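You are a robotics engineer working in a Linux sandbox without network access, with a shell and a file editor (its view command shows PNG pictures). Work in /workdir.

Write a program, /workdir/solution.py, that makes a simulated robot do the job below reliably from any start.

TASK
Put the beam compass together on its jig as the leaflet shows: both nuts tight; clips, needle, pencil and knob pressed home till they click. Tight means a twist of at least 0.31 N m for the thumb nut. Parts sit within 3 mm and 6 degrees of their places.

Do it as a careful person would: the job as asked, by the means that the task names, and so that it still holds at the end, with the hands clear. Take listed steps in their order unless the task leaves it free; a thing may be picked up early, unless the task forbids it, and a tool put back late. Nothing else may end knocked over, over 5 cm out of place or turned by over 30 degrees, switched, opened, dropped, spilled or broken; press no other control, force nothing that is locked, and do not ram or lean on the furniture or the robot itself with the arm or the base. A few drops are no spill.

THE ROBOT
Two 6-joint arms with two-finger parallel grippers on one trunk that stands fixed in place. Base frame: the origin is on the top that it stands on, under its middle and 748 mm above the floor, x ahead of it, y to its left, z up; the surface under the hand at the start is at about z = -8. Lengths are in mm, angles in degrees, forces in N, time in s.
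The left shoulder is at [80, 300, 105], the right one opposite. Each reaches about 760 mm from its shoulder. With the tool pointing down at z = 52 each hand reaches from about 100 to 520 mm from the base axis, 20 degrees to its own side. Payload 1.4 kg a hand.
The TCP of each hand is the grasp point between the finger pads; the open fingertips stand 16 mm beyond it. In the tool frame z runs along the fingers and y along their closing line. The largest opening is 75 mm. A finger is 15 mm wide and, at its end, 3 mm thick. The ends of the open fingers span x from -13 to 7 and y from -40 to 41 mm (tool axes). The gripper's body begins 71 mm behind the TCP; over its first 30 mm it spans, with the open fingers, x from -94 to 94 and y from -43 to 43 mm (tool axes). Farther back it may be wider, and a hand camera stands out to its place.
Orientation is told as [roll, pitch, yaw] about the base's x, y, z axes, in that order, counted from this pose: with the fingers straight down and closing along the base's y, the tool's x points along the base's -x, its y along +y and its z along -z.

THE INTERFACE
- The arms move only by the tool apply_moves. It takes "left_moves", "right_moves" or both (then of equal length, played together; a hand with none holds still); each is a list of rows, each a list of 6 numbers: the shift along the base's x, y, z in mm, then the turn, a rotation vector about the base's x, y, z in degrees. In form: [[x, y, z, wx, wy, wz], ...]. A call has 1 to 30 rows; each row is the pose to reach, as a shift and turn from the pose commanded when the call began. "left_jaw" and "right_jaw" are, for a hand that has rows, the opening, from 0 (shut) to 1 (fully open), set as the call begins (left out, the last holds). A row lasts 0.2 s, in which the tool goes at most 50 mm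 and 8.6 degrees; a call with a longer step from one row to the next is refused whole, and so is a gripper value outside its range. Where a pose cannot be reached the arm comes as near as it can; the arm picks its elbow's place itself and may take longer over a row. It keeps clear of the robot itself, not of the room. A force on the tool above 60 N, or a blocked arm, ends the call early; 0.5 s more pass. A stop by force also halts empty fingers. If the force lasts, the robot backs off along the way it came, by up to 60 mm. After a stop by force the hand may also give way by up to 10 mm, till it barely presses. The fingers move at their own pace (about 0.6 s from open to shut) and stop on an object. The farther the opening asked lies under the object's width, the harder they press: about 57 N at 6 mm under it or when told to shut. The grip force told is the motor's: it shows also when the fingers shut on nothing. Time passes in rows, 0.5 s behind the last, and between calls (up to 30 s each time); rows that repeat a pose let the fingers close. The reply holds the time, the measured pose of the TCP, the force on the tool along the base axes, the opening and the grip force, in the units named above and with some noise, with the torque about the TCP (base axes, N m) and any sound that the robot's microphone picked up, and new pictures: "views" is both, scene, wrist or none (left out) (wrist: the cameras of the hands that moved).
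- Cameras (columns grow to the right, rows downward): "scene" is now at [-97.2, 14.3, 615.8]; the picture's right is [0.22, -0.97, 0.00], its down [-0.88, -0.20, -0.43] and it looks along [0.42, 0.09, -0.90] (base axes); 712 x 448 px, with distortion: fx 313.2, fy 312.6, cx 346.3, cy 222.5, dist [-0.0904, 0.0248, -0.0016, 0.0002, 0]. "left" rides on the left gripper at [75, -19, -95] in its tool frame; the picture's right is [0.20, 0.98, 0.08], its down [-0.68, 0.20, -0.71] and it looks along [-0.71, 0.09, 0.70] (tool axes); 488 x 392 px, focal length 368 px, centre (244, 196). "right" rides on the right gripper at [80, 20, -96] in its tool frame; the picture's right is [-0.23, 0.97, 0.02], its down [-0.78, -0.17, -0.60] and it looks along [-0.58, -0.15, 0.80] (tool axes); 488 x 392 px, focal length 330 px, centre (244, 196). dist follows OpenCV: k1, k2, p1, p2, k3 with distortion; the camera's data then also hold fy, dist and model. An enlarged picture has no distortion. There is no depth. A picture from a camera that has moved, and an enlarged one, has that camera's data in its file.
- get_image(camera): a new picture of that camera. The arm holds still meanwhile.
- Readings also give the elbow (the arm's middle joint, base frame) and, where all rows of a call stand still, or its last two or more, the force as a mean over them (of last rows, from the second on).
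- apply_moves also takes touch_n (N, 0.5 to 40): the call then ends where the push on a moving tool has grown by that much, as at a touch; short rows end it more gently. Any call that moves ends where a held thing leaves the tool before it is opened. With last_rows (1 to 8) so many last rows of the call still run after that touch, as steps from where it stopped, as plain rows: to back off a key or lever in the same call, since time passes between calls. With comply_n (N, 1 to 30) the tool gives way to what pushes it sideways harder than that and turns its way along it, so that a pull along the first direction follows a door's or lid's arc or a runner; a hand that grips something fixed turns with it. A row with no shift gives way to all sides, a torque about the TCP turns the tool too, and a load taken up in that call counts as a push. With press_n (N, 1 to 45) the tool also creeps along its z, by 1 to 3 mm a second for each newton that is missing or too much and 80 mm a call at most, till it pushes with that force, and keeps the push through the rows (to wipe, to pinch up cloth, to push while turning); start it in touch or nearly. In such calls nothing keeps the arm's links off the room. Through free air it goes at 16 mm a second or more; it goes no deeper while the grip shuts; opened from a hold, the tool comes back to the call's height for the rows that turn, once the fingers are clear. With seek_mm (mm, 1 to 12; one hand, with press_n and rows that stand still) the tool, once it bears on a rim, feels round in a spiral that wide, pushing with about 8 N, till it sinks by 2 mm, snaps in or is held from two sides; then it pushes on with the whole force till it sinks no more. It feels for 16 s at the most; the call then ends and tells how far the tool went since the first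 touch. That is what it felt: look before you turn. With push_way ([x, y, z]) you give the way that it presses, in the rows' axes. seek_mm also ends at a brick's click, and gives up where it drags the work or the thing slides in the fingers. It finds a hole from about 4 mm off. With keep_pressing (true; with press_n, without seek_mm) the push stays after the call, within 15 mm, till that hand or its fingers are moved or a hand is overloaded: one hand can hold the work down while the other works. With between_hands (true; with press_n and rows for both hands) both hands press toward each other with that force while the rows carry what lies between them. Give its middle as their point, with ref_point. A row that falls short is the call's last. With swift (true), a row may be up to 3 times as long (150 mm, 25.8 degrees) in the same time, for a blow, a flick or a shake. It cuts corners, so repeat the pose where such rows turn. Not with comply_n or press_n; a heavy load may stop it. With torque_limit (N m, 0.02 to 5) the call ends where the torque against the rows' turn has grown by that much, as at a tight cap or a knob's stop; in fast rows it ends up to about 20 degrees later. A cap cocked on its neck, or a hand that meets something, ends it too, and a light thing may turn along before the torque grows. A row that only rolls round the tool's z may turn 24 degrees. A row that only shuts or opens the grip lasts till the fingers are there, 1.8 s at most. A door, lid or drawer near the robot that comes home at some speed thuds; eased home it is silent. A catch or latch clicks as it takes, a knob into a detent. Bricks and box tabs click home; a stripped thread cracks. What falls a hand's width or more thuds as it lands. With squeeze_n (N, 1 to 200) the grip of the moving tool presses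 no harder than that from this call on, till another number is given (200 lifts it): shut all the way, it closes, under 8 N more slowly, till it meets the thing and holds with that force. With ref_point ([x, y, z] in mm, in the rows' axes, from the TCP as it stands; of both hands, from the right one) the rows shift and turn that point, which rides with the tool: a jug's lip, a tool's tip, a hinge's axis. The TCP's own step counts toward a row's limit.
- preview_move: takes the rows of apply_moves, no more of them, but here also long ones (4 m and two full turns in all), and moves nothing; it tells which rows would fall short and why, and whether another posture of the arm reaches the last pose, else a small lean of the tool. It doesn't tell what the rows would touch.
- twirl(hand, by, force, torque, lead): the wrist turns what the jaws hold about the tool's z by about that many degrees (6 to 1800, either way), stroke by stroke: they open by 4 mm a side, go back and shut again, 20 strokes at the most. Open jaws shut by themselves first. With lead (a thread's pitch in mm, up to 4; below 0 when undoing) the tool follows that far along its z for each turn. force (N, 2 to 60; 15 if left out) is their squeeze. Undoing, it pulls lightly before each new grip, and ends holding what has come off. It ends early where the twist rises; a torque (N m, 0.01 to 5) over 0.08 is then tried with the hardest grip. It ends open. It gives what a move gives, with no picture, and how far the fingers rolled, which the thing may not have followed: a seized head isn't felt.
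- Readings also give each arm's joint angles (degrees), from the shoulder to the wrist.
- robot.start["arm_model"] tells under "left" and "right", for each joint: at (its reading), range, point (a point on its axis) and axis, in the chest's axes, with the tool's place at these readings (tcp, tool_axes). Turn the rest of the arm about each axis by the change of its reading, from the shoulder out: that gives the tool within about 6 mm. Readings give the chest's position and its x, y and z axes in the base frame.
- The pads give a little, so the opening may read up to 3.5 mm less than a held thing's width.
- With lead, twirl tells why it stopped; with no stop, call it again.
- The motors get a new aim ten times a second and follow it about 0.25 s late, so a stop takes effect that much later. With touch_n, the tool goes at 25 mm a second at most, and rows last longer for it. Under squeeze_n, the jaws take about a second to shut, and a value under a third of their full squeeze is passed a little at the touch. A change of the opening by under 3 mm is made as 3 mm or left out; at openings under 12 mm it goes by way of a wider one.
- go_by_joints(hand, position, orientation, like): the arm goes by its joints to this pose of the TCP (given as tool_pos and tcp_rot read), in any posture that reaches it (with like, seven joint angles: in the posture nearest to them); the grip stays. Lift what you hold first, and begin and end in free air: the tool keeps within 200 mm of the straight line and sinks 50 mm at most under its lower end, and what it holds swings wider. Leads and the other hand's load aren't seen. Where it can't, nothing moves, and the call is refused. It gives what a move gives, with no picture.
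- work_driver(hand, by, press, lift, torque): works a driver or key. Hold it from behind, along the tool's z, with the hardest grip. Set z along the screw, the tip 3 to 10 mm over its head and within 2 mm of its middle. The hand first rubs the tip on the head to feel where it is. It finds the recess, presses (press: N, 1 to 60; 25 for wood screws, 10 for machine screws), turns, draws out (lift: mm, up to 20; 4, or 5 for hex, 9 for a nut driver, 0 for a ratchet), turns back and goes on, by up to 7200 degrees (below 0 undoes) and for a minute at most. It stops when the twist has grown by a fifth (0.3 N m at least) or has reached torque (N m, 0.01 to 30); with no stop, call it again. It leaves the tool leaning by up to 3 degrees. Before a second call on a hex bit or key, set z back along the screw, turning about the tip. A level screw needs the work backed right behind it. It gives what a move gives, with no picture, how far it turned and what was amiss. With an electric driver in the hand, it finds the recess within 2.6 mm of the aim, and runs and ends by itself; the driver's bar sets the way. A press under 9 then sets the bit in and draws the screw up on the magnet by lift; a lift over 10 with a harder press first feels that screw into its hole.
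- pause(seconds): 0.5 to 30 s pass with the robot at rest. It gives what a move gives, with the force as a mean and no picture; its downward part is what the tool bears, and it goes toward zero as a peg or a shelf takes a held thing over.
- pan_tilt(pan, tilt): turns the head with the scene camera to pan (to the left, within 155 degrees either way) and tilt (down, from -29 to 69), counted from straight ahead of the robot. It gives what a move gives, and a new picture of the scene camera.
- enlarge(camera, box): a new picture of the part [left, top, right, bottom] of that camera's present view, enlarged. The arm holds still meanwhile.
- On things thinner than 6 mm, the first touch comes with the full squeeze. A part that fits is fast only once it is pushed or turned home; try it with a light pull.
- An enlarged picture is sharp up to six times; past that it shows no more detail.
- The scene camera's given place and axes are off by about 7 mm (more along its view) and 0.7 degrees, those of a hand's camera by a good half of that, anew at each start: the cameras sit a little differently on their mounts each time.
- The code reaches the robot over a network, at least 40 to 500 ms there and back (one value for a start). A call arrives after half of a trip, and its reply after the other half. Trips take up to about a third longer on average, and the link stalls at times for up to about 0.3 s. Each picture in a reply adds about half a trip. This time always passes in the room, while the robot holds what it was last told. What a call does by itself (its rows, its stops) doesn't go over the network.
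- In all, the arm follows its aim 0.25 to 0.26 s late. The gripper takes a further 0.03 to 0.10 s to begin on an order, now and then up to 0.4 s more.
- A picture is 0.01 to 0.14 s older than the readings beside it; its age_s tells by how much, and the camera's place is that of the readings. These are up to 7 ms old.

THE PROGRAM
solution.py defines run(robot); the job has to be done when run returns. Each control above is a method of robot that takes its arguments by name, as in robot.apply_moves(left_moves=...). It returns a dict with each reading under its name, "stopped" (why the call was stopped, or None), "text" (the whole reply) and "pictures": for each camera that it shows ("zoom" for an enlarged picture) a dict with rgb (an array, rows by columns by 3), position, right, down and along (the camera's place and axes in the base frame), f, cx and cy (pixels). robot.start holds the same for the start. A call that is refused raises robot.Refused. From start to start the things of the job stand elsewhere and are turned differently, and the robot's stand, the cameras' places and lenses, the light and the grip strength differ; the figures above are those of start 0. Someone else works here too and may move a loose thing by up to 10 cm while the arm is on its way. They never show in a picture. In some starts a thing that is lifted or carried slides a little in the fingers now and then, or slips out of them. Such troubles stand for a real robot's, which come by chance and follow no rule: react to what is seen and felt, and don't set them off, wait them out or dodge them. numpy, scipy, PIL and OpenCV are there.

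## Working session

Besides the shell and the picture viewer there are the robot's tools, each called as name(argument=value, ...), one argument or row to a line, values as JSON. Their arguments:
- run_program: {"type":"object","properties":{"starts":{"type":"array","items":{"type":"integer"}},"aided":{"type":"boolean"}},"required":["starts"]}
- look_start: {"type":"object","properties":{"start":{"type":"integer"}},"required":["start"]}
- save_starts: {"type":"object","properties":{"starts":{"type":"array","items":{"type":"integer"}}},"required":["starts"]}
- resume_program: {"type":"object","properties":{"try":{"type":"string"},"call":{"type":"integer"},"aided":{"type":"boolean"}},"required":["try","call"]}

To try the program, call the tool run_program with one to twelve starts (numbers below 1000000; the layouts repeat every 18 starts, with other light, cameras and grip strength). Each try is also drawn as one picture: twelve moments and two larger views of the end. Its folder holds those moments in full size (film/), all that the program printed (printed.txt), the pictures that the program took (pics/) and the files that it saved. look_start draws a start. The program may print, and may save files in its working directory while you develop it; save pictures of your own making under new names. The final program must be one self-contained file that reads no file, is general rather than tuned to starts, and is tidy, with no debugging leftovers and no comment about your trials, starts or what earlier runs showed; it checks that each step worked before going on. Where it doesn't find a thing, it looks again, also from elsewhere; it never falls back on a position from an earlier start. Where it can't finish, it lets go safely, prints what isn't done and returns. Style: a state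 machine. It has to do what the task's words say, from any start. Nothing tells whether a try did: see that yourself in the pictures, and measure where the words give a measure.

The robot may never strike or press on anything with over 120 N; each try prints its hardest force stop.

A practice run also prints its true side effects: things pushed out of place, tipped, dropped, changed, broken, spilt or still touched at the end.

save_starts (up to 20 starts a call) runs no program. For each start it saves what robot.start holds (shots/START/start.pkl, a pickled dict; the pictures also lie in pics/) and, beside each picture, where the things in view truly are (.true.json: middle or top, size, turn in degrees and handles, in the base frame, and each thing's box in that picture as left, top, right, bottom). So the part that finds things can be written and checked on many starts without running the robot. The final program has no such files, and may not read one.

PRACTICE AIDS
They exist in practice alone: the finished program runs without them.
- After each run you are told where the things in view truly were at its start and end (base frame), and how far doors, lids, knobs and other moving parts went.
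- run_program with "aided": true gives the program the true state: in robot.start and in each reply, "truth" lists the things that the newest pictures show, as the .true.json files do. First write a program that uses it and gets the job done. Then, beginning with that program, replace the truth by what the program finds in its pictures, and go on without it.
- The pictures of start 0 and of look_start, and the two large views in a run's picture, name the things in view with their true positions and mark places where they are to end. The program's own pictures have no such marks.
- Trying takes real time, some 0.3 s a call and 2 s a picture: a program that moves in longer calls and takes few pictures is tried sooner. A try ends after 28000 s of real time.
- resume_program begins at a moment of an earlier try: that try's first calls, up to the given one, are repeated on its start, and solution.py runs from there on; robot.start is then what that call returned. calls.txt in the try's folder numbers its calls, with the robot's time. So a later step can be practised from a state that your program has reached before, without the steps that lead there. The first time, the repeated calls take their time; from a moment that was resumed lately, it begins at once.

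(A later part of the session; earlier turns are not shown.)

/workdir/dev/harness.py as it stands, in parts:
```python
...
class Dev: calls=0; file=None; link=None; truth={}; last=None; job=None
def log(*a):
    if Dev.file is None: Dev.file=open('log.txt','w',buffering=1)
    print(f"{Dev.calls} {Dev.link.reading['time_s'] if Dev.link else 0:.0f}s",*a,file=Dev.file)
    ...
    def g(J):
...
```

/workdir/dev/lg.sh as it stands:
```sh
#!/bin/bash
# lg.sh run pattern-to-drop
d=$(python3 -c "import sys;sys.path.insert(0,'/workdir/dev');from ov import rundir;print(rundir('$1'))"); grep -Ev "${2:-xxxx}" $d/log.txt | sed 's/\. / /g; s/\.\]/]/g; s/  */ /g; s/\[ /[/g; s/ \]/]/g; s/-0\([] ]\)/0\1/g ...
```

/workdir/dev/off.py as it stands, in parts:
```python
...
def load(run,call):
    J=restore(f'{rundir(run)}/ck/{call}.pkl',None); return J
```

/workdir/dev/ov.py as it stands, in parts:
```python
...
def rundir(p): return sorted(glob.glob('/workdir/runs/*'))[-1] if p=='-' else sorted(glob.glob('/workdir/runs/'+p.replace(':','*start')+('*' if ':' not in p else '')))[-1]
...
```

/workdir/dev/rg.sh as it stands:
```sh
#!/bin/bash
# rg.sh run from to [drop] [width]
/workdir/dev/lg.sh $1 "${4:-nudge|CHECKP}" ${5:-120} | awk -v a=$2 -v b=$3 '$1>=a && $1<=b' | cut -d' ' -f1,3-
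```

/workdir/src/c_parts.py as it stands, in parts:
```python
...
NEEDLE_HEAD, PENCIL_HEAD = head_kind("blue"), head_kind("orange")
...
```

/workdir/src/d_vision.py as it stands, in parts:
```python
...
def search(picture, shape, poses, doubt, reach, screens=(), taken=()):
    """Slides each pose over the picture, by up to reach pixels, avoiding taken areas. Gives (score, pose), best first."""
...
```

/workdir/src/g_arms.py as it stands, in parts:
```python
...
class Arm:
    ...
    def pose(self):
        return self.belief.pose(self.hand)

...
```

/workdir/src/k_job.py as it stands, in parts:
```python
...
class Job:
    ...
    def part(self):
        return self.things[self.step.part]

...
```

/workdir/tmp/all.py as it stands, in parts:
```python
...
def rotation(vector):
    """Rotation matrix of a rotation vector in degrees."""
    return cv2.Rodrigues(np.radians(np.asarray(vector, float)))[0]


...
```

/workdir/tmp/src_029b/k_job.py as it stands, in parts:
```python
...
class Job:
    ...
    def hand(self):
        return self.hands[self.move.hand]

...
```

```bash
cd /workdir && cat src/a_geometry.py | sed -n 1,100p; sed -n 1,129p src/b_shapes.py
```

```text
import contextlib
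import itertools
import math
import re
from dataclasses import dataclass, field
from enum import Enum
from functools import lru_cache

import cv2
import numpy as np

cv2.setNumThreads(1)


# --------------------------------------------------------------------------- poses

X, Y, Z = np.eye(3)


def unit(v):
    v = np.asarray(v, float)
    return v / np.maximum(np.linalg.norm(v, axis=-1, keepdims=True), 1e-12)


def length(v):
    return float(np.linalg.norm(v))


def angle_between(a, b):
    return math.degrees(math.acos(np.clip(unit(a) @ unit(b), -1, 1)))


def rotation(vector):
    """Rotation matrix of a rotation vector in degrees."""
    return cv2.Rodrigues(np.radians(np.asarray(vector, float)))[0]


def rotation_vector(matrix):
    skew = np.array([matrix[2, 1] - matrix[1, 2], matrix[0, 2] - matrix[2, 0], matrix[1, 0] - matrix[0, 1]]) / 2
    sine, cosine = length(skew), (np.trace(matrix[:3, :3]) - 1) / 2
    if cosine < -0.99:
        return np.degrees(cv2.Rodrigues(np.ascontiguousarray(matrix[:3, :3]))[0].ravel())
    return np.degrees(skew * (math.atan2(sine, cosine) / sine if sine > 1e-9 else 1))


def turn_onto(a, b):
    """The shortest turn, as a rotation vector, that takes direction a to direction b."""
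    axis = np.cross(a, b)
    if length(axis) < 1e-9:
        axis = np.cross(a, X if abs(a[0]) < 0.9 * length(a) else Y)
    return unit(axis) * angle_between(a, b)


def frame(position=(0, 0, 0), turn=(0, 0, 0)):
    """A pose from a position and either a rotation vector or a rotation matrix."""
    pose = np.eye(4)
    pose[:3, :3] = turn if np.ndim(turn) == 2 else rotation(turn)
    pose[:3, 3] = position
    return pose


def inverse(pose):
    return frame(-pose[:3, :3].T @ pose[:3, 3], pose[:3, :3].T)


def carry(pose, points):
    return np.asarray(points, float) @ pose[:3, :3].T + pose[:3, 3]


def moved(pose, shift=(0, 0, 0), turn=(0, 0, 0)):
    """The pose shifted, and turned about its own origin, both in the outer axes."""
    return frame(pose[:3, 3] + shift, rotation(turn) @ pose[:3, :3])


def step_between(start, goal):
    """Shift and turn (six numbers) that take one pose to another."""
    return np.r_[goal[:3, 3] - start[:3, 3], rotation_vector(goal[:3, :3] @ start[:3, :3].T)]


def blend(start, goal, share):
    step = step_between(start, goal) * share
    return moved(start, step[:3], step[3:])


# --------------------------------------------------------------------------- arm kinematics

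HANDS = ("left", "right")
ARM_FOOT = {"left": np.array([60.0, 300.0, 105.0]), "right": np.array([60.0, -300.0, 105.0])}
LINKS = np.array([[0, 0, 0], [20, 0, 0], [0, 0, 264], [245, 0, 60], [0, 0, -74], [0, 0, 0]], float)
JOINT_AXES = (2, 1, 1, 1, 0, 2)
JOINT_RANGE = np.array([[-145, 145], [-88, 118], [-88, 85], [-178, -2], [-88, 88], [-118, 118]], float)
FINGERS_DOWN = np.diag([-1.0, 1.0, -1.0])
WRIST_TO_TOOL = frame((-44, 0, -166.3), FINGERS_DOWN)


def link_frames(hand, joints):
    """Frames of the six links and of the tool, (..., 7, 4, 4), for joint angles (..., 6)."""
    joints = np.radians(joints)
    steps = np.zeros(joints.shape + (4, 4)) + np.eye(4)
    steps[..., :3, 3] = LINKS


# --------------------------------------------------------------------------- shapes

ROUND_SIDES = 20


class Solid:
    """A convex body, lofted through rings of corners. Of a rounded one only the contour shows."""

    def __init__(self, rings, paint, rounded=False):
        rings = np.asarray(rings, float)
        self.rings, self.paint, self.rounded = rings, paint, rounded
        self.corners = rings.reshape(-1, 3)
        following = np.roll(rings, -1, axis=1)
        middle = self.corners.mean(axis=0)
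        sides = unit(np.cross(following[1:] - rings[:-1], rings[1:] - following[:-1]))
        sides *= np.sign(np.sum(sides * (rings[:-1] - middle), axis=-1, keepdims=True))
        caps = unit([np.cross(rings[k], following[k]).sum(axis=0) for k in (0, -1)])
        caps *= np.sign(np.sum(caps * (rings[[0, -1], 0] - middle), axis=-1, keepdims=True))
        self.normals = np.vstack([sides.reshape(-1, 3), caps])
        self.offsets = (self.corners @ self.normals.T).max(axis=0)
        bands = np.concatenate([np.broadcast_to(caps[0], sides[:1].shape), sides,
                                np.broadcast_to(caps[1], sides[:1].shape)])
        around = np.stack([rings, following, bands[:-1], bands[1:]], axis=-2)
        along = np.stack([rings[:-1], rings[1:], sides, np.roll(sides, 1, axis=1)], axis=-2)
        self.edges = np.vstack([around.reshape(-1, 4, 3), along.reshape(-1, 4, 3)])
        low, high = self.corners.min(axis=0), self.corners.max(axis=0)
        self.middle, self.half = np.float32((low + high) / 2), np.float32((high - low) / 2)

    def mirrored(self, axis):
        return Solid(self.rings * (1 - 2 * axis), self.paint, self.rounded)

    def distance(self, points):
        """Distance from the box or, for a body of revolution, the cylinder around the solid."""
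        x, y, z = (np.abs(points[:, k] - self.middle[k]) for k in range(3))
        if self.rings.shape[1] >= ROUND_SIDES:
            gaps = np.array([np.hypot(x, y) - self.half[0], z - self.half[2]])
        else:
            gaps = np.array([x, y, z]) - self.half[:, None]
        return np.linalg.norm(np.maximum(gaps, 0), axis=0) + np.minimum(gaps.max(axis=0), 0)


def rectangle(xs, ys, z):
    (x0, x1), (y0, y1) = [(-v, v) if np.isscalar(v) else v for v in (xs, ys)]
    return [(x0, y0, z), (x1, y0, z), (x1, y1, z), (x0, y1, z)]


def circle(radius, z, at=(0, 0), sides=ROUND_SIDES):
    angles = np.arange(sides) * 2 * np.pi / sides
    radius *= 1 + (np.pi / sides) ** 2 / 3
    return np.c_[at[0] + radius * np.cos(angles), at[1] + radius * np.sin(angles), np.full(sides, z)]


def box(xs, ys, zs, paint):
    return Solid([rectangle(xs, ys, z) for z in zs], paint)


def turned(profile, paint, at=(0, 0), sides=ROUND_SIDES, rounded=False):
    """A convex body of revolution from (radius, height) pairs."""
    return Solid([circle(radius, z, at, sides) for radius, z in profile], paint, rounded)


class Shape:
    """Convex solids joined to one thing, with points along its edges. Mouths are the rims of its bores."""

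    def __init__(self, solids, mouths=(), spacing=1.5, most_per_edge=300):
        self.solids, self.spacing = solids, spacing
        self.corners = np.vstack([solid.corners for solid in solids])
        self.low, self.high = self.corners.min(axis=0), self.corners.max(axis=0)
        self.middle, self.radius = (self.low + self.high) / 2, length(self.high - self.low) / 2
        self.normals = np.vstack([solid.normals for solid in solids]).astype(np.float32)
        self.offsets = np.concatenate([solid.offsets for solid in solids]).astype(np.float32)
        self.starts = np.cumsum([0] + [len(solid.offsets) for solid in solids[:-1]])
        groups = [solid.edges for solid in solids]
        groups += [np.stack(np.broadcast_arrays(ring, np.roll(ring, -1, axis=0), facing, facing), axis=1)
                   for ring, facing in mouths]
        edges = np.vstack(groups)
        owner = np.repeat(np.arange(len(groups)), [len(group) for group in groups])
        counts = np.int32(np.clip(np.linalg.norm(edges[:, 1] - edges[:, 0], axis=1) / spacing + 0.5, 1, most_per_edge))
        share = np.concatenate([(np.arange(n) + 0.5) / n for n in counts])[:, None]
        start, end, face_a, face_b = np.repeat(edges, counts, axis=0).transpose(1, 0, 2)
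        points = start + share * (end - start)
        keep = self.exposed(points, face_a, face_b)
        self.points, self.tangents = points[keep], unit(end - start)[keep]
        self.face_a, self.face_b, owner = face_a[keep], face_b[keep], np.repeat(owner, counts)[keep]
        self.level_a, self.level_b = (np.sum(face * self.points, axis=1) for face in (self.face_a, self.face_b))
        self.sharp = (np.sum(self.face_a * self.face_b, axis=1) < 0.87) | (owner >= len(solids))
        self.sharp &= ~np.isin(owner, [k for k, solid in enumerate(solids) if solid.rounded])
        self.paints = np.array([solid.paint for solid in solids] + [solids[0].paint] * len(mouths))[owner]

    def exposed(self, points, face_a, face_b):
        """Edge points that are neither buried in the shape nor on a flat seam between two solids."""
        keep = self.clearance(points) > -0.02
        open_side = np.zeros(len(points), bool)
        for face, other in ((face_a, face_b), (face_b, face_a)):
            across = other - face * np.sum(face * other, axis=1, keepdims=True)
            onward = unit(across) * (np.linalg.norm(across, axis=1, keepdims=True) > 1e-6)
            open_side |= self.clearance(points - 0.1 * onward + 0.1 * face) > 0
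            keep &= ~((self.clearance(points + 0.3 * onward - 0.02 * face) < 0)
                      & (self.clearance(points + 0.3 * onward + 0.02 * face) > 0) & onward.any(axis=1))
        return keep & open_side

    def clearance(self, points):
        """A lower bound of each point's distance from the shape, below zero inside it."""
        heights = self.normals @ np.asarray(points, np.float32).T - self.offsets[:, None]
        return np.min([part.max(axis=0) for part in np.split(heights, self.starts[1:])], axis=0)

    def hides(self, eye, points, grown=-0.1):
        """Whether the shape, grown by so much, stands between the eye and each point."""
        room = (self.offsets + grown - self.normals @ eye).astype(np.float32)[:, None]
        slope = self.normals @ (points - eye).astype(np.float32).T
        slope[slope == 0] = 1e-9
        cut = room / slope
        enter, leave = np.where(slope < 0, cut, 0), np.where(slope > 0, cut, 1)
        hidden = np.zeros(len(points), bool)
        for a, b in zip(self.starts, np.r_[self.starts[1:], len(room)]):
            hidden |= enter[a:b].max(axis=0) < np.minimum(leave[a:b].min(axis=0), 1)
        return hidden

    def edges_facing(self, eye):
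        """Indices of the edge points that face the eye, and which of them lie on a contour."""
        front_a, front_b = self.face_a @ eye > self.level_a, self.face_b @ eye > self.level_b
        index = np.flatnonzero((front_a != front_b) | (front_a & self.sharp))
        return index, (front_a != front_b)[index]


def thinned(items, most):
    return items if len(items) <= most else items[np.linspace(0, len(items) - 1, most).astype(int)]
```

```bash
cd /workdir && ls dev exp | tr '\n' ' '; echo; cat dev/mk.sh; cat dev/off.py; cat dev/res.py; cat dev/full.py; wc -l dev/*.py
```

```text
dev: ed.py full.py harness.py lg.sh mk.sh off.py ov.py ov2.py res.py res2.py rg.sh t_press.py t_self.py tr.sh x1.py x2.py x3.py x4.py x5.py x6.py x7.py x8.py  exp: al.py bf.py bf2.py br.py c1.py crop.py d1.py d2.py d3.py d4.py ds.py e1.py e2.py e3.py e4.py e5.py e6.py e7.py fit0.py fw.py g1.py g2.py g3.py j1.py j2.py j3.py k1.py k2.py lag2.py lag3.py lib0.py nm.py p0.py p1.py p2.py p3.py pl.py pr.py pv.py self.py self2.py self3.py st.py sv.py t.py t1.py t2.py tt.py why.py 
#!/bin/bash
# usage: dev/mk.sh script.py [RESUME path]
cd /workdir; (cat src/*.py dev/harness.py; echo "RESUME='$2'"; cat $1) > solution.py; python3 -m py_compile solution.py
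for d in runs/*; do n=${d#runs/}; [[ ${n:0:3} > 011 ]] && rm -rf $d/pics; done; true
# exec this: loads src and harness, gives load(run,call)
import glob,os,sys,types
os.chdir('/workdir/tmp')
for f in sorted(glob.glob('/workdir/src/*.py'))+['/workdir/dev/harness.py']: exec(compile(open(f).read(),f,'exec'))
sys.path.insert(0,'/workdir/dev'); from ov import rundir
def load(run,call):
    J=restore(f'{rundir(run)}/ck/{call}.pkl',None); return J
def main(robot):
    global QUIET
    J=restore(RESUME,robot); J.todo=STEPS[12-len(J.todo):]; J.run(); QUIET=False
def main(robot):
    global QUIET
    Job(robot).run(); QUIET=False
    9 dev/ed.py
    3 dev/full.py
  131 dev/harness.py
    7 dev/off.py
   11 dev/ov.py
    9 dev/ov2.py
    3 dev/res.py
    3 dev/res2.py
   24 dev/t_press.py
   14 dev/t_self.py
   18 dev/x1.py
   10 dev/x2.py
    9 dev/x3.py
   15 dev/x4.py
   13 dev/x5.py
   18 dev/x6.py
   19 dev/x7.py
    6 dev/x8.py
  322 total
```

```bash
cd /workdir && cat dev/harness.py; cat exp/why.py; cat exp/pl.py; cat exp/bf.py | head -40; ls runs | tail -12; df -h . | tail -1; ls runs/041_start152
```

```text
# ===================== development harness (not part of the final program)
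import pickle, os, sys, time, traceback, re
np.set_printoptions(precision=2, suppress=True, linewidth=200)
class Dev: calls=0; file=None; link=None; truth={}; last=None; job=None
def log(*a):
    if Dev.file is None: Dev.file=open('log.txt','w',buffering=1)
    print(f"{Dev.calls} {Dev.link.reading['time_s'] if Dev.link else 0:.0f}s",*a,file=Dev.file)
_call=Link.call
def call(self,name,**k):
    Dev.link=self; Dev.calls+=1
    try: r=_call(self,name,**k)
    except Trouble as e: log('REFUSED',e); raise
    for t in r.get('truth') or []: Dev.truth[t['name'],tuple(t.get('centre',()))]=dict(t,call=Dev.calls)
    if name=='preview_move' and 'short' in r['text']: log('  preview',r['text'][:330].replace('\n',' | '))
    if name not in('enlarge','get_image','preview_move'):
        extra=[l for l in r['text'].split('\n') if l and not re.match(r'(time_s|left_|right_|chest|head pan|truth|stops so far|.*joints allow)',l)]
        if r['stopped'] or (extra and name!='pan_tilt') or name in('twirl',) or 'sound' in r: log('  CALL',name,{a:b for a,b in k.items() if 'moves' not in a},' | '.join(extra)[:400])
    return r
Link.call=call
_sight=Eyes.sight
def sight(self,pic,t,*a):
    s=_sight(self,pic,t,*a); Dev.sights=getattr(Dev,'sights',[])[-3:]+[s]; return s
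Eyes.sight=sight
_observe=Eyes.observe
def observe(self,pic,t):
    Dev.sights=[]; B=self.belief; M0,S0=B.relative(self.viewer(pic),t); D0=B.doubt(S0); r=_observe(self,pic,t); M,_=B.relative(self.viewer(pic),t)
    d=step_between(M0,M)
    log('   see',pic.camera,t.name,r,' '.join(f'[{s.score:.2f} e{s.edges:.2f} b{s.bare_edges:.2f} c{s.colour:.2f} sh{s.share:.2f} su{s.surprise:.0f}]' for s in Dev.sights if s),f'd {length(d[:3]):.1f}mm {length(d[3:]):.1f}deg')
    if DUMP: 
        os.makedirs('dump',exist_ok=True); sh={id(v):k for k,v in _shared().items()}
        pickle.dump(dict(camera=pic.camera,white=pic.white,f=pic.focal,c=pic.centre+.5,jpg=cv2.imencode('.jpg',pic.rgb[...,::-1],[1,95,cv2.IMWRITE_JPEG_SAMPLING_FACTOR,cv2.IMWRITE_JPEG_SAMPLING_FACTOR_444])[1],kind=sh[id(t.kind)],M0=M0,M=M,doubt=D0,ok=r,best=max(filter(None,Dev.sights),key=lambda s:s.score).pose if any(Dev.sights) else None,
            screens=[(_shapes()[id(a)],b,c) for a,b,c in self.screens(pic,t,M0)]),open(f'dump/{Dev.calls:04d}_{t.name.replace(" ","")}.pkl','wb'))
    if OVERLAYS:
        if not hasattr(pic,'ov'): pic.ov=pic.rgb.copy(); pic.n=Dev.calls
        o=Outline(pic,t.kind.shape,M,self.screens(pic,t,M),600); q=np.round(o.pixels).astype(int)
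        for dx,dy in((0,0),(1,0),(0,1),(1,1)): pic.ov[q[:,1]+dy,q[:,0]+dx]=(0,255,0) if r else (255,0,255)
        os.makedirs('ov',exist_ok=True); cv2.imwrite(f'ov/{pic.n:04d}.jpg',pic.ov[...,::-1])
    return r
Eyes.observe=observe
OVERLAYS=True; DUMP=False
def _shapes(): return {**{id(v.shape):k+'.shape' for k,v in globals().items() if isinstance(v,Kind)},**{id(v):f'FINGERS[{k}]' for k,v in FINGERS.items()},**{id(v):f'ARM_BODY[{k}]' for k,v in ARM_BODY.items()},id(CAMERA_BODY):'CAMERA_BODY'}
def _shared(): return {k:v for k,v in globals().items() if isinstance(v,(Kind,Shape)) or (isinstance(v,type) and v.__module__==Kind.__module__)}
def checkpoint(job,tag):
    ids={id(v):k for k,v in _shared().items()}; ids[id(job.link.robot)]='robot'; ids[id(job.finder.tiles)]='tiles'
    class P(pickle.Pickler):
        def persistent_id(s,o): return ids.get(id(o))
    os.makedirs('ck',exist_ok=True)
    with open(f'ck/{Dev.calls}.pkl','wb') as f: P(f).dump((job,Dev.calls,Dev.truth))
    log('CHECKPOINT',tag,f'cpu {time.process_time():.0f}')
def restore(path,robot):
    class U(pickle.Unpickler):
        def persistent_load(s,k): return robot if k=='robot' else {} if k=='tiles' else globals()[k]
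    job,Dev.calls,Dev.truth=U(open(path,'rb')).load(); Dev.link=job.link
    if 'hand' not in job.__dict__: job.hand=job.hands[job.move.hand if job.move else 'left']
    job.__dict__.setdefault('upright',False)
    if int(re.search(r'runs/(\d+)',path)[1])<39:
        for h in job.hands.values(): h.arm.lags={w:FRICTION_LAG.copy() for w in(-1,1)}
    b=job.things['head board']
    if not b.kind.fittings:
        a,c=b.kind.shape.high[:2]; b.kind=head_board_kind(min(a,c),max(a,c))
        if a>c: b.pose=b.pose@frame(turn=Z*90); job.belief.placed={}
    return job
def photo(job,cam,point,border,tag=''):
    p=job.eyes.snap(cam,np.array(point,float),border); os.makedirs('ov',exist_ok=True); cv2.imwrite(f'ov/{Dev.calls:04d}.jpg',p.rgb[...,::-1]); log('photo',cam,tag)
def watcher(J,hand,point,dist=260):
    v=J.hands[hand].viewpoints(point,dist); cams=J.belief.frames(hand,v)[:,6]@J.eyes.mount[hand]; other=J.hands[HANDS[hand=='left']].arm.pose[:3,3]
    d=np.linalg.norm(J.belief.frames(hand,v)[:,6,:2,3]-other[:2],axis=1)-0.5*cams[:,2,3]; J.hands[hand].arm.travel(v[d.argmax()],75)
def run(robot):
    try: main(robot)
    except Exception: log('\n'.join(l for l in traceback.format_exc().split('\n') if not l.startswith('    '))); print('crashed')
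    log('END cpu',round(time.process_time()))
    if QUIET: robot.pan_tilt(pan=0,tilt=-29)
QUIET=True
def aim(self,look,miss,allowed,tries,*a):
    def m():
        s,p=miss(); ax=unit(allowed.T); log('  miss',ax@s,'F',self.link.force(self.name)); Dev.n+=1; return s,p
    Dev.n=0; r=_aim(self,look,m,allowed,tries,*a)
    if tries>5 or r>1: log(' aim',Dev.n,round(r,1))
    return r
_aim=Hand.aim; Hand.aim=aim
def _wrap(name):
    f=getattr(Job,name)
    def g(J):
        if name in('choose_step','insert','press','brace','screw','recover','set_down','hand_over','carry','inspect','take'): checkpoint(J,name+(' '+J.step.part if J.todo else ''))
        t=time.process_time(); step=J.step if J.todo else None
        try: r=f(J)
        except Trouble as e:
            log('TROUBLE',name,e)
            if len(J.attempt.setbacks)>=MAXTROUBLE: raise RuntimeError('too many')
            raise
        if name=='survey': log('SURVEY',round(J.belief.scale,3),*[f"{t.name}{carry(J.belief.pose(t),t.kind.shape.middle).round() if t.located else ' MISSING'}" for t in J.things.values()])
        if name=='stand_up' and not J.upright: log('STOOD UP',J.hand.name,round(J.move.cost,1))
        if name=='inspect':
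            for s in STEPS: log('FINAL',s.part,J.assembly.offset(s).round(1))
        if name in('plan','approach','brace','press','hand_over') and J.move: m=J.move; log('PLAN',step.part,m.hand,m.ending,f'cost {m.cost:.1f} open {m.opening:.0f} lean {angle_between((J.belief.pose(J.part)@m.tool)[:3,2],-Z):.0f}/{angle_between((m.target@m.tool)[:3,2],-Z) if m.target is not None else 0:.0f} cpu {time.process_time()-t:.1f}')
        if name in('insert','verify','place'): log(name.upper(),step.part,J.assembly.offset(step).round(1))
        return r
    g.__name__=name; setattr(Job,name,g)
MAXTROUBLE=7
def examine(self,c,t,p):
    r=_examine(self,c,t,p); log('  exam',c,t.name,round(r[0],2),carry(r[1],t.kind.shape.middle).round(),'up',r[1][2,:3].round(1)); return r
_examine=Finder.examine; Finder.examine=examine
for _s in State:
    if _s.value and hasattr(Job,_s.value): _wrap(_s.value)
def wind(self,step,g):
    a=self.arm.joints[5]; h=self.assembly.height(step); r=_wind(self,step,g); log(' wind',round(h,1),round(a-self.arm.joints[5]),r); return r
_wind=Hand.wind; Hand.wind=wind
def push(self,q,f):
    p=self.pose; r=_push(self,q,f); log('  push',self.hand[0],f.round(),'F',self.link.force(self.hand).round(),self.link.moment(self.hand).round(1),'d',step_between(p,self.pose).round(1),self.link.clicked); return r
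_push=Arm.push; Arm.push=push
def dip(self,point,depth,*a):
    z=self.pose[2,3]; _dip(self,point,depth,*a); log(' dip',round(depth,1),round(z-self.pose[2,3],1),self.link.force(self.hand))
_dip=Arm.dip; Arm.dip=dip
def nudge(self,steps):
    q=self.motors.copy(); _nudge(self,steps); log('  nudge',steps,'got',self.motors-q)
_nudge=Arm.nudge; Arm.nudge=nudge
def follow(self,way,pace,*a,**k):
    q=self.joints.copy(); lags={w:l.copy() for w,l in self.lags.items()}; _follow(self,way,pace,*a,**k)
    if k.get('free',True):
        with open('lags.txt','a') as f: print(*np.r_[HANDS.index(self.hand),pace,self.joints,joint_loads(self.hand,self.joints),self.ways,way[-1]-(way[-2] if len(way)>1 else q),np.where(self.ways>0,lags[1],lags[-1])+(way[-1]-self.joints)*self.ways].round(2),file=f)
_follow=Arm.follow; Arm.follow=follow
def settle(self,t):
    p=self.belief.pose(t)[:3,3].copy(); _settle(self,t); log('  exam settle',t.name,(self.belief.pose(t)[:3,3]-p).round(1))
def watch(self,step,*c):
    r=_watch(self,step,*c)
    if sys._getframe(1).f_code.co_name=='tipped': log(' tipped',self.offset(step).round(1))
    return r
_watch=Assembly.watch; Assembly.watch=watch
_settle=Finder.settle; Finder.settle=settle
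exec(open('/workdir/dev/off.py').read())
def why(J):
    B=J.belief; t=J.part; s=J.step; P=Planner(J.room,t,s.lift,J.attempt.shunned)
    if t.carrier in HANDS: P.add_present_grip()
    O=P.options(P.pose@P.twins); G=P.options(J.assembly.seat(s)@P.twins); print(t.name,t.carrier,carry(inverse(J.room.table()),J.eyes.corners(t))[:,2].min().round(1),B.pose(t)[:3,3].round(),'up',B.pose(t)[2,:3].round(2))
    for side,h in enumerate(HANDS):
      for nm,Q in(('at',O),('goal',G)):
        o=[]
        for i in np.argsort(Q.costs[side].ravel())[:5*len(P.twins):len(P.twins)]:
            v,g=np.unravel_index(i,Q.costs[side].shape)
            if Q.costs[side,v,g]<np.inf:
                q=B.joints_to_reach(h,Q.tools[v,g])[0]; pr=J.room.hand_probes(h,P.widths[g]+8); gs=[J.room.gaps(h,q,pr,[ob],5)[0] for ob in P.obstacles]; k=np.argmin(gs); nmz=[x.name for x in J.things.values() if x.kind.shape is P.obstacles[k][0]]
                o.append(f"{Q.costs[side,v,g]:.0f}/{angle_between(Q.tools[v,g][:3,2],-Z):.0f}d/{gs[k]:.0f}{(nmz or ['fix'])[0][:8]}")
        print('  ',h,nm,*o)
for a in sys.argv[1:]:
    r,c=a.split('@'); c=int(c) if c else max(int(f[:-4]) for f in os.listdir(rundir(r)+'/ck')); print(a,end=' '); why(load(r,c))
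# offline planning over the surveyed layouts
exec(open('/workdir/dev/off.py').read())
def make(l):
    J=Job(types.SimpleNamespace(start=pickle.load(open(f'/workdir/shots/{l}/start.pkl','rb')))); B=J.belief; sc,out,hi=pickle.load(open(f'/workdir/tmp/sv/{l}.pkl','rb')); B.values[0]=sc
    J.things['head board'].kind=Kind(Shape([slab(hi[0],(-hi[1],hi[1]),(1,8),'pine')]),[])
    for n,p in out.items():
        if 'board' in n: p[2,3]=out['jig'][2,3]
        B.put(J.things[n],p,spread(1,1))
    for n in out:
        t=J.things[n]
        if t.kind.grips and t.kind not in(NEEDLE,PENCIL):
            c=J.eyes.corners(t); m=c.mean(0); m[2]=out['jig'][2,3]+4
            on=any(J.things[b].kind.shape.clearance(carry(inverse(out[b]),m[None])/sc)[0]<0 for b in('head board','beam board'))
            z=out['jig'][2,3]+8*sc*on
            if t.kind is BEAM and on and l not in(10,17): z+=9.3*sc
            B.put(t,moved(out[n],Z*(z-c[:,2].min())),spread(1,1))
    if not J.things['needle'].located: B.put(J.things['needle'],out['beam board']@frame(np.array((3.2,-117.1,12))*sc),spread(1,1))
    if not J.things['beam'].located: B.put(J.things['beam'],frame((162,-87,out['jig'][2,3]),Z*-84),spread(1,1))
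    rng=np.random.default_rng(l+int(os.environ.get('SEED',0)))
    for h in HANDS: B.read_joints(h,PARKED[h]); s=B.slots[h,'joints']; B.values[s]=rng.normal(size=6)*[1.5,1.5,2,2.5,2,3]*('SEED' in os.environ)
    return J
if len(sys.argv)>1:
  for l in map(int,sys.argv[1:]):
    J=make(l); B=J.belief; o=[]; t0=time.process_time()
    for s in STEPS:
        t=J.things[s.part]; w=''
        for k in range(5):
            if os.environ.get('ONLY') and s.part.split()[0] not in os.environ['ONLY']: break
            P=lambda lw:Planner(J.room,t,s.lift).first_move(J.assembly.seat(s),s.fastening=='screw',lw,k,lambda *a:True)
            m=P(2) or (w:=w+'!') and P(6)
            if m is None: w+='NONE'; break
            f=lambda p:f"{angle_between(p[:3,2],-Z)*(1 if p[2,0]<0.02 else -1):.0f}"
            w+=(f"{m.cost:.0f}" if k==0 else '>')+m.hand[0].upper()+(f"{f(B.pose(t)@m.tool)}/{f(m.target@m.tool)}" if m.cost>8 or k else '')
            B.put(t,m.place,spread(1,1))
            if m.ending=='insert': break
        J.assembly.expect(s)
        if w: o.append(s.part[0]+w)
    print(l,*o,f'{time.process_time()-t0:.0f}s',flush=True)
import sys; args=sys.argv[1:]; sys.argv=sys.argv[:1]
exec(open('/workdir/exp/pl.py').read())
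import json
NAMES={'compass needle':['needle'],'holder pencil':['pencil'],'end clip':['clip 1','clip 2'],'wooden knob':['knob'],'beam board':['beam board'],'compass jig':['jig'],'thumb nut':['nut 1','nut 2'],'pressure pad':['pad 1','pad 2'],'head board':['head board']}
def truemake(l):
    J=make(l); B=J.belief
    T=[t for f in glob.glob(f'/workdir/shots/{l}/pics/*.true.json') for t in json.load(open(f))['things']]
    for t in T:
        if t['name'] in NAMES:
            th=min((J.things[n] for n in NAMES[t['name']]),key=lambda th:length(B.pose(th)[:3,3]-t['centre']))
            p=B.pose(th); d=t['centre']-carry(p,th.kind.shape.middle*B.scale)
            if th.name=='jig': d[2]+=3
            if th.name=='head board': d[2]=0
            if length(d)<40: B.put(th,moved(p,d),spread(1,1))
    for n in('jig','head board'): p=B.pose(J.things[n]).copy(); p[2,3]=B.pose(J.things['beam board'])[2,3]; B.put(J.things[n],p,spread(1,1))
    return J
if __name__=='__main__':
  for l in map(int,args):
    J=truemake(l); B=J.belief
    for s in STEPS[:7]: J.assembly.expect(s)
    t=min((J.things[n] for n in('clip 1','clip 2')),key=lambda t:B.pose(t)[0,3]); P=B.pose(t); m=J.eyes.corners(t).mean(0)
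    seats=[B.pose(J.things['beam board'])@frame(np.array(s)*B.scale) for s in BOARD_SEATS[NEEDLE]]
    print('L',l,m.round(),'axis yaw',np.degrees(np.arctan2(P[1,2],P[0,2])).round(),'holders',[s[:2,3].round() for s in seats])
    G=np.array([(d,le,sp) for d in range(0,360,10) for le in range(0,56,5) for sp in range(0,360,10) if le or not d])
    R=np.array([rotation(Z*d)@rotation(Y*le)@rotation(Z*sp)@FINGERS_DOWN for d,le,sp in G]); ok=np.abs(R[:,2,1])<0.4; G,R=G[ok],R[ok]
    tools=np.array([frame(m-r[:,2]*14,r) for r in R])
    for case in('asis','holders','gone'):
        for n in('needle','pencil'):
            th=J.things[n]
            if case=='holders': B.put(th,min(seats,key=lambda s:length((s-B.pose(th))[:3,3])),spread(1,1))
            if case=='gone': B.lose(th)
        obs=J.room.obstacles(None,[t],with_arm=False)
        for h in HANDS:
            q,mg=B.joints_to_reach(h,tools)
            room=np.min([np.linalg.norm((tools[:,:3]@(*pt,1)-foot)[:,:2],axis=1)-rad for foot in ARM_FOOT.values() for pt,rad in KEPT_OFF_THE_FEET],axis=0)
            i=np.flatnonzero((mg>3)&(room>-10))
            if not len(i): print(' ',case,h,'none'); continue
            g=np.concatenate([J.room.gaps(h,q[k],J.room.hand_probes(h,27),obs,10) for k in np.array_split(i,1+len(i)//200)])
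            o=np.argsort(-np.minimum(g,room[i]/2))[:3]
            print(' ',case,h,'n',((g>0)&(room[i]>0)).sum(),*[f"{G[i[k]]} gap{g[k]:.0f} room{room[i[k]]:.0f} m{mg[i[k]]:.0f};" for k in o])
040_start145
040_start146
041_start147
041_start148
041_start149
041_start150
041_start151
041_start152
041_start153
041_start154
041_start156
041_start158
/dev/vda        252G   20G   62G  24% /
calls.txt
ck
film
film.png
lags.txt
log.txt
ov
pics
printed.txt
solution.py
```

```bash
cd /workdir && sed -i 's/\[\[ ${n:0:3} > 011 \]\] && rm -rf $d\/pics/[[ ${n:0:3} > 011 ]] \&\& [ -n "$(find $d -maxdepth 0 -mmin +400)" ] \&\& rm -rf $d\/pics/' dev/mk.sh && cat dev/mk.sh exp/t2.py && dev/rg.sh 041:152 292 335 'nudge|see' 150 | head -50
```

```text
#!/bin/bash
# usage: dev/mk.sh script.py [RESUME path]
cd /workdir; (cat src/*.py dev/harness.py; echo "RESUME='$2'"; cat $1) > solution.py; python3 -m py_compile solution.py
for d in runs/*; do n=${d#runs/}; [[ ${n:0:3} > 011 ]] && [ -n "$(find $d -maxdepth 0 -mmin +400)" ] && rm -rf $d/pics; done; true
exec(open('/workdir/dev/off.py').read())
r=sys.argv[1]; seen={}
for c in sorted(int(f[:-4]) for f in os.listdir(rundir(r)+'/ck')):
    J=load(r,c)
    for k,v in Dev.truth.items():
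        if re.search(sys.argv[2],k[0]) and k[1][2]<70 and all(length(np.subtract(k[1],p))>6 for p in seen.get(k[0],[])):
            seen.setdefault(k[0],[]).append(k[1]); print(c,J.state.name,J.step.part,J.hand.name,k,v['tilt'])
292 miss [-0.09 -0.4 1.32 0.73 -0.77 0.07] F [2.5 -1.8 0.1]
294 miss [-0.24 -0.41 0.9 0.9 -0.84 -0.19] F [0.3 0.5 0.5]
296 miss [0.21 -0.43 -0.57 1.2 -1.11 0.41] F [1.2 0.1 -0.2]
298 miss [0.22 -0.48 -0.61 1.25 -1.12 0.41] F [-0.2 -0.1 -0.3]
300 miss [-0.32 0.01 -0.68 1.45 -1 0.42] F [0 0.9 -1]
300 aim 5 0.7
301 dip 11.7 6.7 [-2.9 2.3 2.9]
303 dip 7.3 0.3 [-2.8 2.9 3.6]
305 dip -4.5 -4.8 [3.8 -2.7 1.7]
307 miss [-0.57 0 -3.13 2.2 -1.65 0.55] F [3.8 -2.7 1.7]
309 miss [-0.45 -0.31 0.05 1.7 -1.24 0.29] F [2 -0.6 0.3]
311 miss [-0.45 -0.32 0.02 1.74 -1.27 0.33] F [0.8 -0.1 1.1]
313 miss [-0.47 -0.3 0.05 1.73 -1.27 0.29] F [2.7 -2.4 0.2]
315 miss [-0.48 -0.33 -0.03 1.74 -1.3 0.3] F [3.2 -0.6 0.7]
317 miss [-0.22 -0.11 -0.03 1.8 -1.36 0.28] F [2.9 -1.8 0.9]
317 aim 6 0.9
318 dip 12.4 7.5 [-1.2 1.6 3.1]
320 dip 7.1 0.3 [0.8 0.6 5.8]
322 dip -4.5 -2.8 [1.7 0.2 -0.7]
324 miss [-0.46 0.12 -5.26 2.57 -2.31 0.1] F [1.7 0.2 -0.7]
326 miss [-0.27 0.11 -0.25 1.91 -1.59 0.13] F [2.1 -1.3 0.8]
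326 aim 2 1.0
327 dip 12.3 7.5 [-4.4 4.4 0.7]
329 dip 6.9 0.2 [0.1 0.3 4.7]
331 dip -4.5 -5.1 [2.3 -0.9 0.2]
333 miss [-0.46 -0.46 -3.19 2.6 -2.28 0.11] F [2.3 -0.9 0.2]
335 miss [0.83 0.72 -1.88 2.73 -2.37 0.11] F [1.8 -0.5 0.4]
```

```bash
cd /workdir && cat > exp/t3.py <<'E'
exec(open('/workdir/dev/off.py').read())
r,rx,a,b=sys.argv[1:5]; c=max(int(f[:-4]) for f in os.listdir(rundir(r)+'/ck')); J=load(r,c)
print('scale',J.belief.scale,'jig yaw',np.degrees(np.arctan2(*J.belief.pose(J.jig)[1::-1,0])).round(1))
for t in sorted(Dev.truth.values(),key=lambda t:t['call']):
    if re.search(rx,t['name']) and int(a)<=t['call']<=int(b): print(t['call'],t['name'][:14],t.get('centre'),t.get('size'),t.get('turn_deg',t.get('turn')))
E
python3 exp/t3.py 041:152 'pad|needle head' 290 345 | head -60
```

```text
scale 1.0466821508672204 jig yaw -79.6
294 pressure pad [294.0, 107.0, 125.0] [34.0, 15.0, 8.0] None
298 pressure pad [294.0, 108.0, 123.0] [34.0, 15.0, 8.0] None
300 pressure pad [294.0, 107.0, 123.0] [34.0, 15.0, 8.0] None
307 pressure pad [294.0, 106.0, 121.0] [34.0, 15.0, 8.0] None
319 pressure pad [294.0, 107.0, 117.0] [34.0, 15.0, 8.0] None
324 pressure pad [294.0, 106.0, 119.0] [34.0, 15.0, 8.0] None
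326 pressure pad [294.0, 107.0, 124.0] [34.0, 15.0, 8.0] None
330 pressure pad [294.0, 106.0, 117.0] [34.0, 15.0, 8.0] None
333 pressure pad [294.0, 107.0, 121.0] [34.0, 15.0, 8.0] None
337 pressure pad [292.0, 108.0, 123.0] [34.0, 15.0, 8.0] None
```

```bash
cd /workdir && python3 exp/t3.py 041:152 'head|jig' 100 345 | grep -v board | tail -8; python3 - <<'E'
exec(open('/workdir/dev/off.py').read())
J=load('041:152',max(int(f[:-4]) for f in os.listdir(rundir('041:152')+'/ck')))
print([t for t in Dev.truth.values() if t['call']==319])
E
grep -h ' dip ' /workdir/runs/04[01]*/log.txt | wc -l; for d in /workdir/runs/04[01]*; do echo -n "${d: -3}: "; awk '/CHECKPOINT insert/{p=($5=="pad")} /CHECKPOINT (choose|recover)/{p=0} p&&/ dip /{printf "%s/%s ",$4,$5} p&&/INSERT/{printf "| "}' $d/log.txt | cut -c1-170; echo; done | grep -v '^$'
```

```text
185 pencil head [374.0, 296.0, 48.0] [25.0, 54.0, 58.0] None
186 pencil head [364.0, 77.0, 105.0] [25.0, 54.0, 58.0] None
190 pencil head [309.0, -50.0, 126.0] [25.0, 54.0, 58.0] None
193 pencil head [309.0, -50.0, 96.0] [25.0, 54.0, 58.0] None
199 pencil head [311.0, -51.0, 96.0] [25.0, 54.0, 58.0] None
201 pencil head [310.0, -50.0, 96.0] [25.0, 54.0, 58.0] None
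203 pencil head [311.0, -51.0, 85.0] [25.0, 54.0, 58.0] None
205 pencil head [310.0, -50.0, 85.0] [25.0, 54.0, 58.0] None
[{'name': 'pressure pad', 'centre': [294.0, 107.0, 117.0], 'size': [34.0, 15.0, 8.0], 'yaw': -80.0, 'tilt': 4, 'foot_top_z': [112.0, 122.0], 'call': 319}]
350
136: 11.5/10.4 | 10.9/9.1 | 
137: 10.2/8.1 | 13.0/15.6 | 
138: 12.0/10.7 | 12.5/15.3 | 
139: 11.7/11.5 | 12.5/7.3 6.9/0.1 -4.5/-4.1 12.4/7.9 6.2/0.1 -4.5/-5.3 11.4/7.2 5.9/0.1 -4.5/-5.2 11.5/7.9 5.6/0.1 | 12.5/9.5 | 12.4/10.6 | 
141: 12.3/10.3 | 12.2/16.4 | 
142: 11.9/13.1 | 11.9/11.3 | 
143: 12.4/7.6 6.8/0.1 -4.5/-5.7 10.6/6.2 6.4/0.1 -4.5/-6.2 10.2/5.8 6.4/0.1 -4.5/-4.1 10.9/6.8 6.3/0.2 -4.5/-3.6 12.3/7.9 6.3/0.1 -4.5/-3.9 11.0/6.8 6.3/0.1 -4.5/-3.6 11.4/7.3
144: 12.0/12.0 | 10.4/10.5 | 
145: 13.3/16.7 | 12.4/12.0 | 
146: 12.1/13.3 | 12.4/13.6 | 
147: 11.8/5.8 7.8/0.1 -4.5/-2.0 11.6/5.8 7.6/0.1 -4.5/-4.1 12.1/6.4 7.4/-0.0 -4.5/-3.1 11.1/5.9 7.1/-0.1 -4.5/-3.6 11.4/5.7 7.4/0.0 -4.5/-1.5 13.5/8.1 7.3/0.0 -4.5/-5.8 12.9/7
148: 12.0/12.1 | 12.4/13.2 | 
149: 11.7/9.1 | 12.9/14.0 | 
150: 12.0/13.7 | 12.0/10.7 | 
151: 11.8/11.7 | 11.7/10.2 | 
152: 11.7/6.7 7.3/0.3 -4.5/-4.8 12.4/7.5 7.1/0.3 -4.5/-2.8 12.3/7.5 6.9/0.2 -4.5/-5.1 11.6/7.2 6.8/0.2 -4.5/-6.8 11.4/6.7 6.8/0.3 -4.5/-4.0 13.1/8.6 6.7/0.4 -4.5/-1.6 12.2/7.7
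153: 12.0/12.9 | 13.5/12.4 | 
154: 12.0/10.9 | 12.3/9.8 | 
156: 11.8/11.8 | 12.7/16.6 | 
158: 13.1/12.4 | 11.4/14.0 | 
```

```bash
cd /workdir && cat > exp/t4.py <<'E'
exec(open('/workdir/dev/off.py').read())
for r in sys.argv[1:]:
    L=open(rundir(r)+'/log.txt').read().split('\n')
    ins=[int(l.split()[0]) for l in L if 'CHECKPOINT insert pad' in l]
    cks=sorted(int(f[:-4]) for f in os.listdir(rundir(r)+'/ck'))
    for c in ins[:2]:
        nxt=[k for k in cks if k>c][0]; J=load(r,c); s=J.step; g=J.part.pose.copy(); hand=J.hand.name; J=load(r,nxt); B=J.belief
        jig=B.pose(J.jig); H=[t for t in Dev.truth.values() if t['name']==s.base]; H=sorted(H,key=lambda t:t['call'])[-1]
        P=[t for t in Dev.truth.values() if t['name']=='pressure pad' and c+4<t['call']<=nxt and t['centre'][2]>80]
        R=rotation(Z*H['yaw']); hc=np.array(H['centre'])-R@NEEDLE_HEAD.shape.middle*B.scale
        print(r,s.part,hand,'sc',round(B.scale,3),'own',[round(float(B.values[B.slots[J.things[n],'size']][0]),4) for n in(s.part,s.base)],'head',H['yaw'],H['tilt'],H['foot_top_z'],'grip',g[:3,3].round(1))
        print('    ',*[f"{t['call']}{(R.T@(t['centre']-hc)).round(1)}y{t['yaw']-H['yaw']:.0f}t{t['tilt']}" for t in sorted(P,key=lambda t:t['call'])[:6]])
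E
python3 exp/t4.py 040:139 040:143 041:147 041:152 041:150 041:151 041:156 | sed 's/  */ /g'
```

```text
040:139 pad 1 left sc 0.985 own [-0.0098, -0.0034] head -105.0 0 [48.0, 103.0] grip [-2.1 0.1 18.9]
 280[-0.5 -0. 64.1]y0t2 282[ 0.8 -0.7 62.1]y0t3 284[ 0.8 -0.7 50.1]y0t5 285[-0.5 -0. 42.1]y0t2 286[-0.2 -1. 42.1]y0t2 290[-0.2 -1. 41.1]y0t0
040:139 pad 2 left sc 0.985 own [-0.0042, -0.0013] head -105.0 0 [48.0, 103.0] grip [-1.2 0. 20.2]
 319[-2.1 -1.5 67.1]y0t2 321[-0.9 -2.2 66.1]y0t2 325[ 0.3 -2.9 66.1]y0t3 329[ 0.3 -2.9 59.1]y0t3 332[ 0.3 -2.9 62.1]y0t3 336[ 0.6 -3.9 67.1]y-1t3
040:143 pad 1 left sc 0.969 own [0.0055, -0.0035] head -94.0 0 [45.0, 99.0] grip [ 0.9 0.6 18.6]
 333[ 0.2 -1.1 66.7]y0t1 335[ 0.2 -2.1 64.7]y0t2 339[ 0.2 -2.1 57.7]y0t3 342[ 0.2 -2.1 62.7]y0t2 344[ 1.3 -3. 63.7]y1t2 353[ 0.3 -3.1 62.7]y0t2
040:143 pad 1 left sc 0.969 own [0.0056, -0.0033] head -94.0 0 [45.0, 99.0] grip [ 0.5 0.7 19.1]
 380[-0.8 -2.2 65.7]y1t2 390[ 0.4 -4.1 62.7]y1t2 391[ 1.3 -3. 62.7]y1t2 397[ 1.3 -3. 57.7]y0t3 400[ 1.3 -3. 60.7]y0t2 402[ 0.3 -3.1 64.7]y0t2
041:147 pad 1 left sc 0.965 own [0.0005, -0.0024] head -90.0 0 [47.0, 100.0] grip [ 0.3 0.4 20.6]
 283[-0. -1.1 65.6]y0t2 285[-0. -1.1 64.6]y0t2 291[-0. -1.1 63.6]y0t2 302[ 1. -2.1 58.6]y0t3 303[-0. -2.1 63.6]y-1t3 311[ 1. -2.1 60.6]y-1t3
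041:147 pad 1 left sc 0.966 own [0.0004, -0.0024] head -90.0 0 [47.0, 100.0] grip [ 0. 0.4 20.9]
 340[-0. -1.1 68.6]y0t1 353[ 1. -2.1 58.6]y0t3 355[ 1. -3.1 65.6]y0t2 366[ 1. -2.1 62.6]y0t2 368[ 1. -2.1 64.6]y0t2 372[ 1. -2.1 57.6]y0t3
041:152 pad 1 left sc 1.048 own [-0.0031, -0.0023] head -80.0 0 [55.0, 113.0] grip [-1.9 0.3 19.8]
 294[ 0.1 -2. 69.8]y1t2 298[-0.9 -1.9 67.8]y0t2 300[ 0.1 -2. 67.8]y0t2 307[ 1.1 -2.2 65.8]y0t3 319[ 0.1 -2. 61.8]y0t4 324[ 1.1 -2.2 63.8]y0t4
041:152 pad 1 left sc 1.049 own [-0.0032, -0.0021] head -80.0 0 [55.0, 113.0] grip [-1.9 0.3 19.8]
 377[-0.2 -4. 68.8]y0t2 383[-0.1 -3. 61.8]y1t3 386[-0.1 -3. 65.8]y1t2 397[ 0.9 -3.2 62.8]y1t3 401[-0.1 -3. 69.8]y1t2 408[ 0.9 -3.2 65.8]y1t3
041:150 pad 1 left sc 1.047 own [-0.0011, -0.0028] head -101.0 0 [52.0, 109.0] grip [ 0.7 0.3 19. ]
 273[ 1.4 -0.7 68.8]y0t2 277[ 0.5 -0.8 67.8]y0t2 279[ 0.7 -1.8 67.8]y0t2 281[-0.3 -2. 67.8]y0t2 283[ 0.7 -1.8 53.8]y0t5 285[ 0.5 -0.8 46.8]y1t1
041:150 pad 2 left sc 1.047 own [-0.0114, -0.0044] head -101.0 0 [52.0, 109.0] grip [-0.4 0.3 18.3]
 320[-1.5 -1.2 68.8]y181t2 322[-0.3 -2. 68.8]y181t2 330[-0.3 -2. 66.8]y181t2 332[ 1.3 0.3 67.8]y181t2 334[ 1.4 -0.7 67.8]y181t2 336[-1.1 -3.2 67.8]y181t2
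041:151 pad 1 right sc 0.943 own [-0.0039, -0.0039] head -77.0 0 [48.0, 100.0] grip [ 0.8 -0.3 19.4]
 310[ 0.5 -1.6 59.9]y0t2 312[-0.4 -1.4 59.9]y0t2 318[ 0.8 -0.6 59.9]y-1t1 320[ 0.5 -1.6 47.9]y-1t3 322[-0.2 -0.4 40.9]y-1t1 326[-0.2 -0.4 39.9]y-1t0
041:151 pad 2 right sc 0.943 own [-0.0076, -0.0017] head -77.0 0 [48.0, 100.0] grip [-0.3 -0.3 20.6]
 367[ 0.5 -1.6 59.9]y0t2 369[-0.2 -0.4 59.9]y0t2 371[-0.2 -0.4 49.9]y0t4 373[ 0. 0.6 41.9]y0t1 377[-141.9 -0.5 39.9]y0t0 377[-0.2 -0.4 39.9]y0t0
041:156 pad 1 left sc 0.933 own [-0.003, -0.0023] head -90.0 0 [49.0, 101.0] grip [-1.6 0.2 18.1]
 274[-0. -0.6 61.7]y0t1 276[ 1. -0.6 59.7]y0t2 278[ 1. -0.6 47.7]y0t4 280[ 1. -0.6 40.7]y0t1 284[ 1. -0.6 38.7]y0t0
041:156 pad 2 left sc 0.932 own [-0.0052, -0.0033] head -90.0 0 [49.0, 101.0] grip [-1.3 0.2 19.4]
 315[ 0. -1.6 61.6]y0t1 317[ 0. -0.6 60.6]y0t1 319[ 1. -0.6 60.6]y0t1 321[ 0. -0.6 43.6]y0t4 323[ 1. 0.4 41.6]y0t1 327[-139. 0.4 38.6]y0t0
```

```bash
cd /workdir && ls runs/041_start147/pics | sed -n 380,384p; python3 - <<'E'
import cv2,numpy as np
a=cv2.imread('/workdir/runs/041_start147/ov/0295.jpg'); b=cv2.imread('/workdir/runs/041_start152/ov/0300.jpg'); print(a.shape)
h,w=a.shape[:2]
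cv2.imwrite('tmp/a.png',np.hstack([cv2.resize(x[int(h*.1):int(h*.75),int(w*.15):int(w*.85)],(760,570),interpolation=cv2.INTER_CUBIC) for x in(a,b)]))
E
dev/rg.sh 041:147 279 296 'nudge|miss' 110 | grep -v jig | head -30
```

```text
1300_zoom.png
1301_zoom.json
1301_zoom.png
1302_zoom.json
1302_zoom.png
(392, 488, 3)
279 see left needle head True [0.78 e0.78 b0.78 c1.00 sh0.50 su1] d 0.3mm 0.1deg
279 see left pad 1 True [0.77 e0.77 b0.77 c1.00 sh0.80 su1] d 0.0mm 0.1deg
280 see scene needle head True [0.60 e0.69 b0.93 c0.43 sh0.16 su1] [0.62 e0.73 b0.96 c0.47 sh0.16 su2] d 
280 see scene pad 1 None [0.21 e0.31 b0.33 c0.24 sh0.13 su1] d 0.0mm 0.0deg
282 see scene needle head None d 0.0mm 0.0deg
282 see scene pad 1 False [0.31 e0.40 b0.41 c0.41 sh0.37 su0] [0.30 e0.39 b0.40 c0.39 sh0.37 su0] d 0.0mm
283 see left needle head True [0.72 e0.73 b0.73 c1.00 sh0.42 su3] d 0.4mm 0.1deg
283 see left pad 1 True [0.78 e0.78 b0.78 c0.99 sh0.80 su0] d 0.1mm 0.0deg
285 see left needle head True [0.73 e0.73 b0.73 c1.00 sh0.40 su1] d 0.1mm 0.1deg
285 see left pad 1 True [0.78 e0.78 b0.78 c1.00 sh0.80 su0] d 0.0mm 0.0deg
287 see left needle head True [0.74 e0.74 b0.74 c1.00 sh0.37 su1] d 0.0mm 0.1deg
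287 see left pad 1 True [0.78 e0.78 b0.78 c0.99 sh0.80 su0] d 0.0mm 0.0deg
289 see left needle head True [0.75 e0.75 b0.75 c1.00 sh0.37 su1] d 0.0mm 0.1deg
289 see left pad 1 True [0.79 e0.79 b0.79 c0.99 sh0.80 su0] d 0.0mm 0.0deg
291 see left needle head True [0.74 e0.74 b0.74 c1.00 sh0.37 su0] d 0.0mm 0.1deg
291 see left pad 1 True [0.78 e0.79 b0.79 c0.99 sh0.80 su0] d 0.0mm 0.0deg
293 see left needle head True [0.76 e0.76 b0.76 c1.00 sh0.37 su0] d 0.0mm 0.0deg
293 see left pad 1 True [0.78 e0.78 b0.78 c0.99 sh0.80 su0] d 0.0mm 0.0deg
295 see left needle head True [0.73 e0.73 b0.73 c1.00 sh0.37 su0] d 0.0mm 0.0deg
295 see left pad 1 True [0.78 e0.78 b0.78 c0.99 sh0.80 su0] d 0.0mm 0.0deg
295 aim 7 0.7
296 dip 11.8 5.8 [-2.7 3.4 1.8]
```

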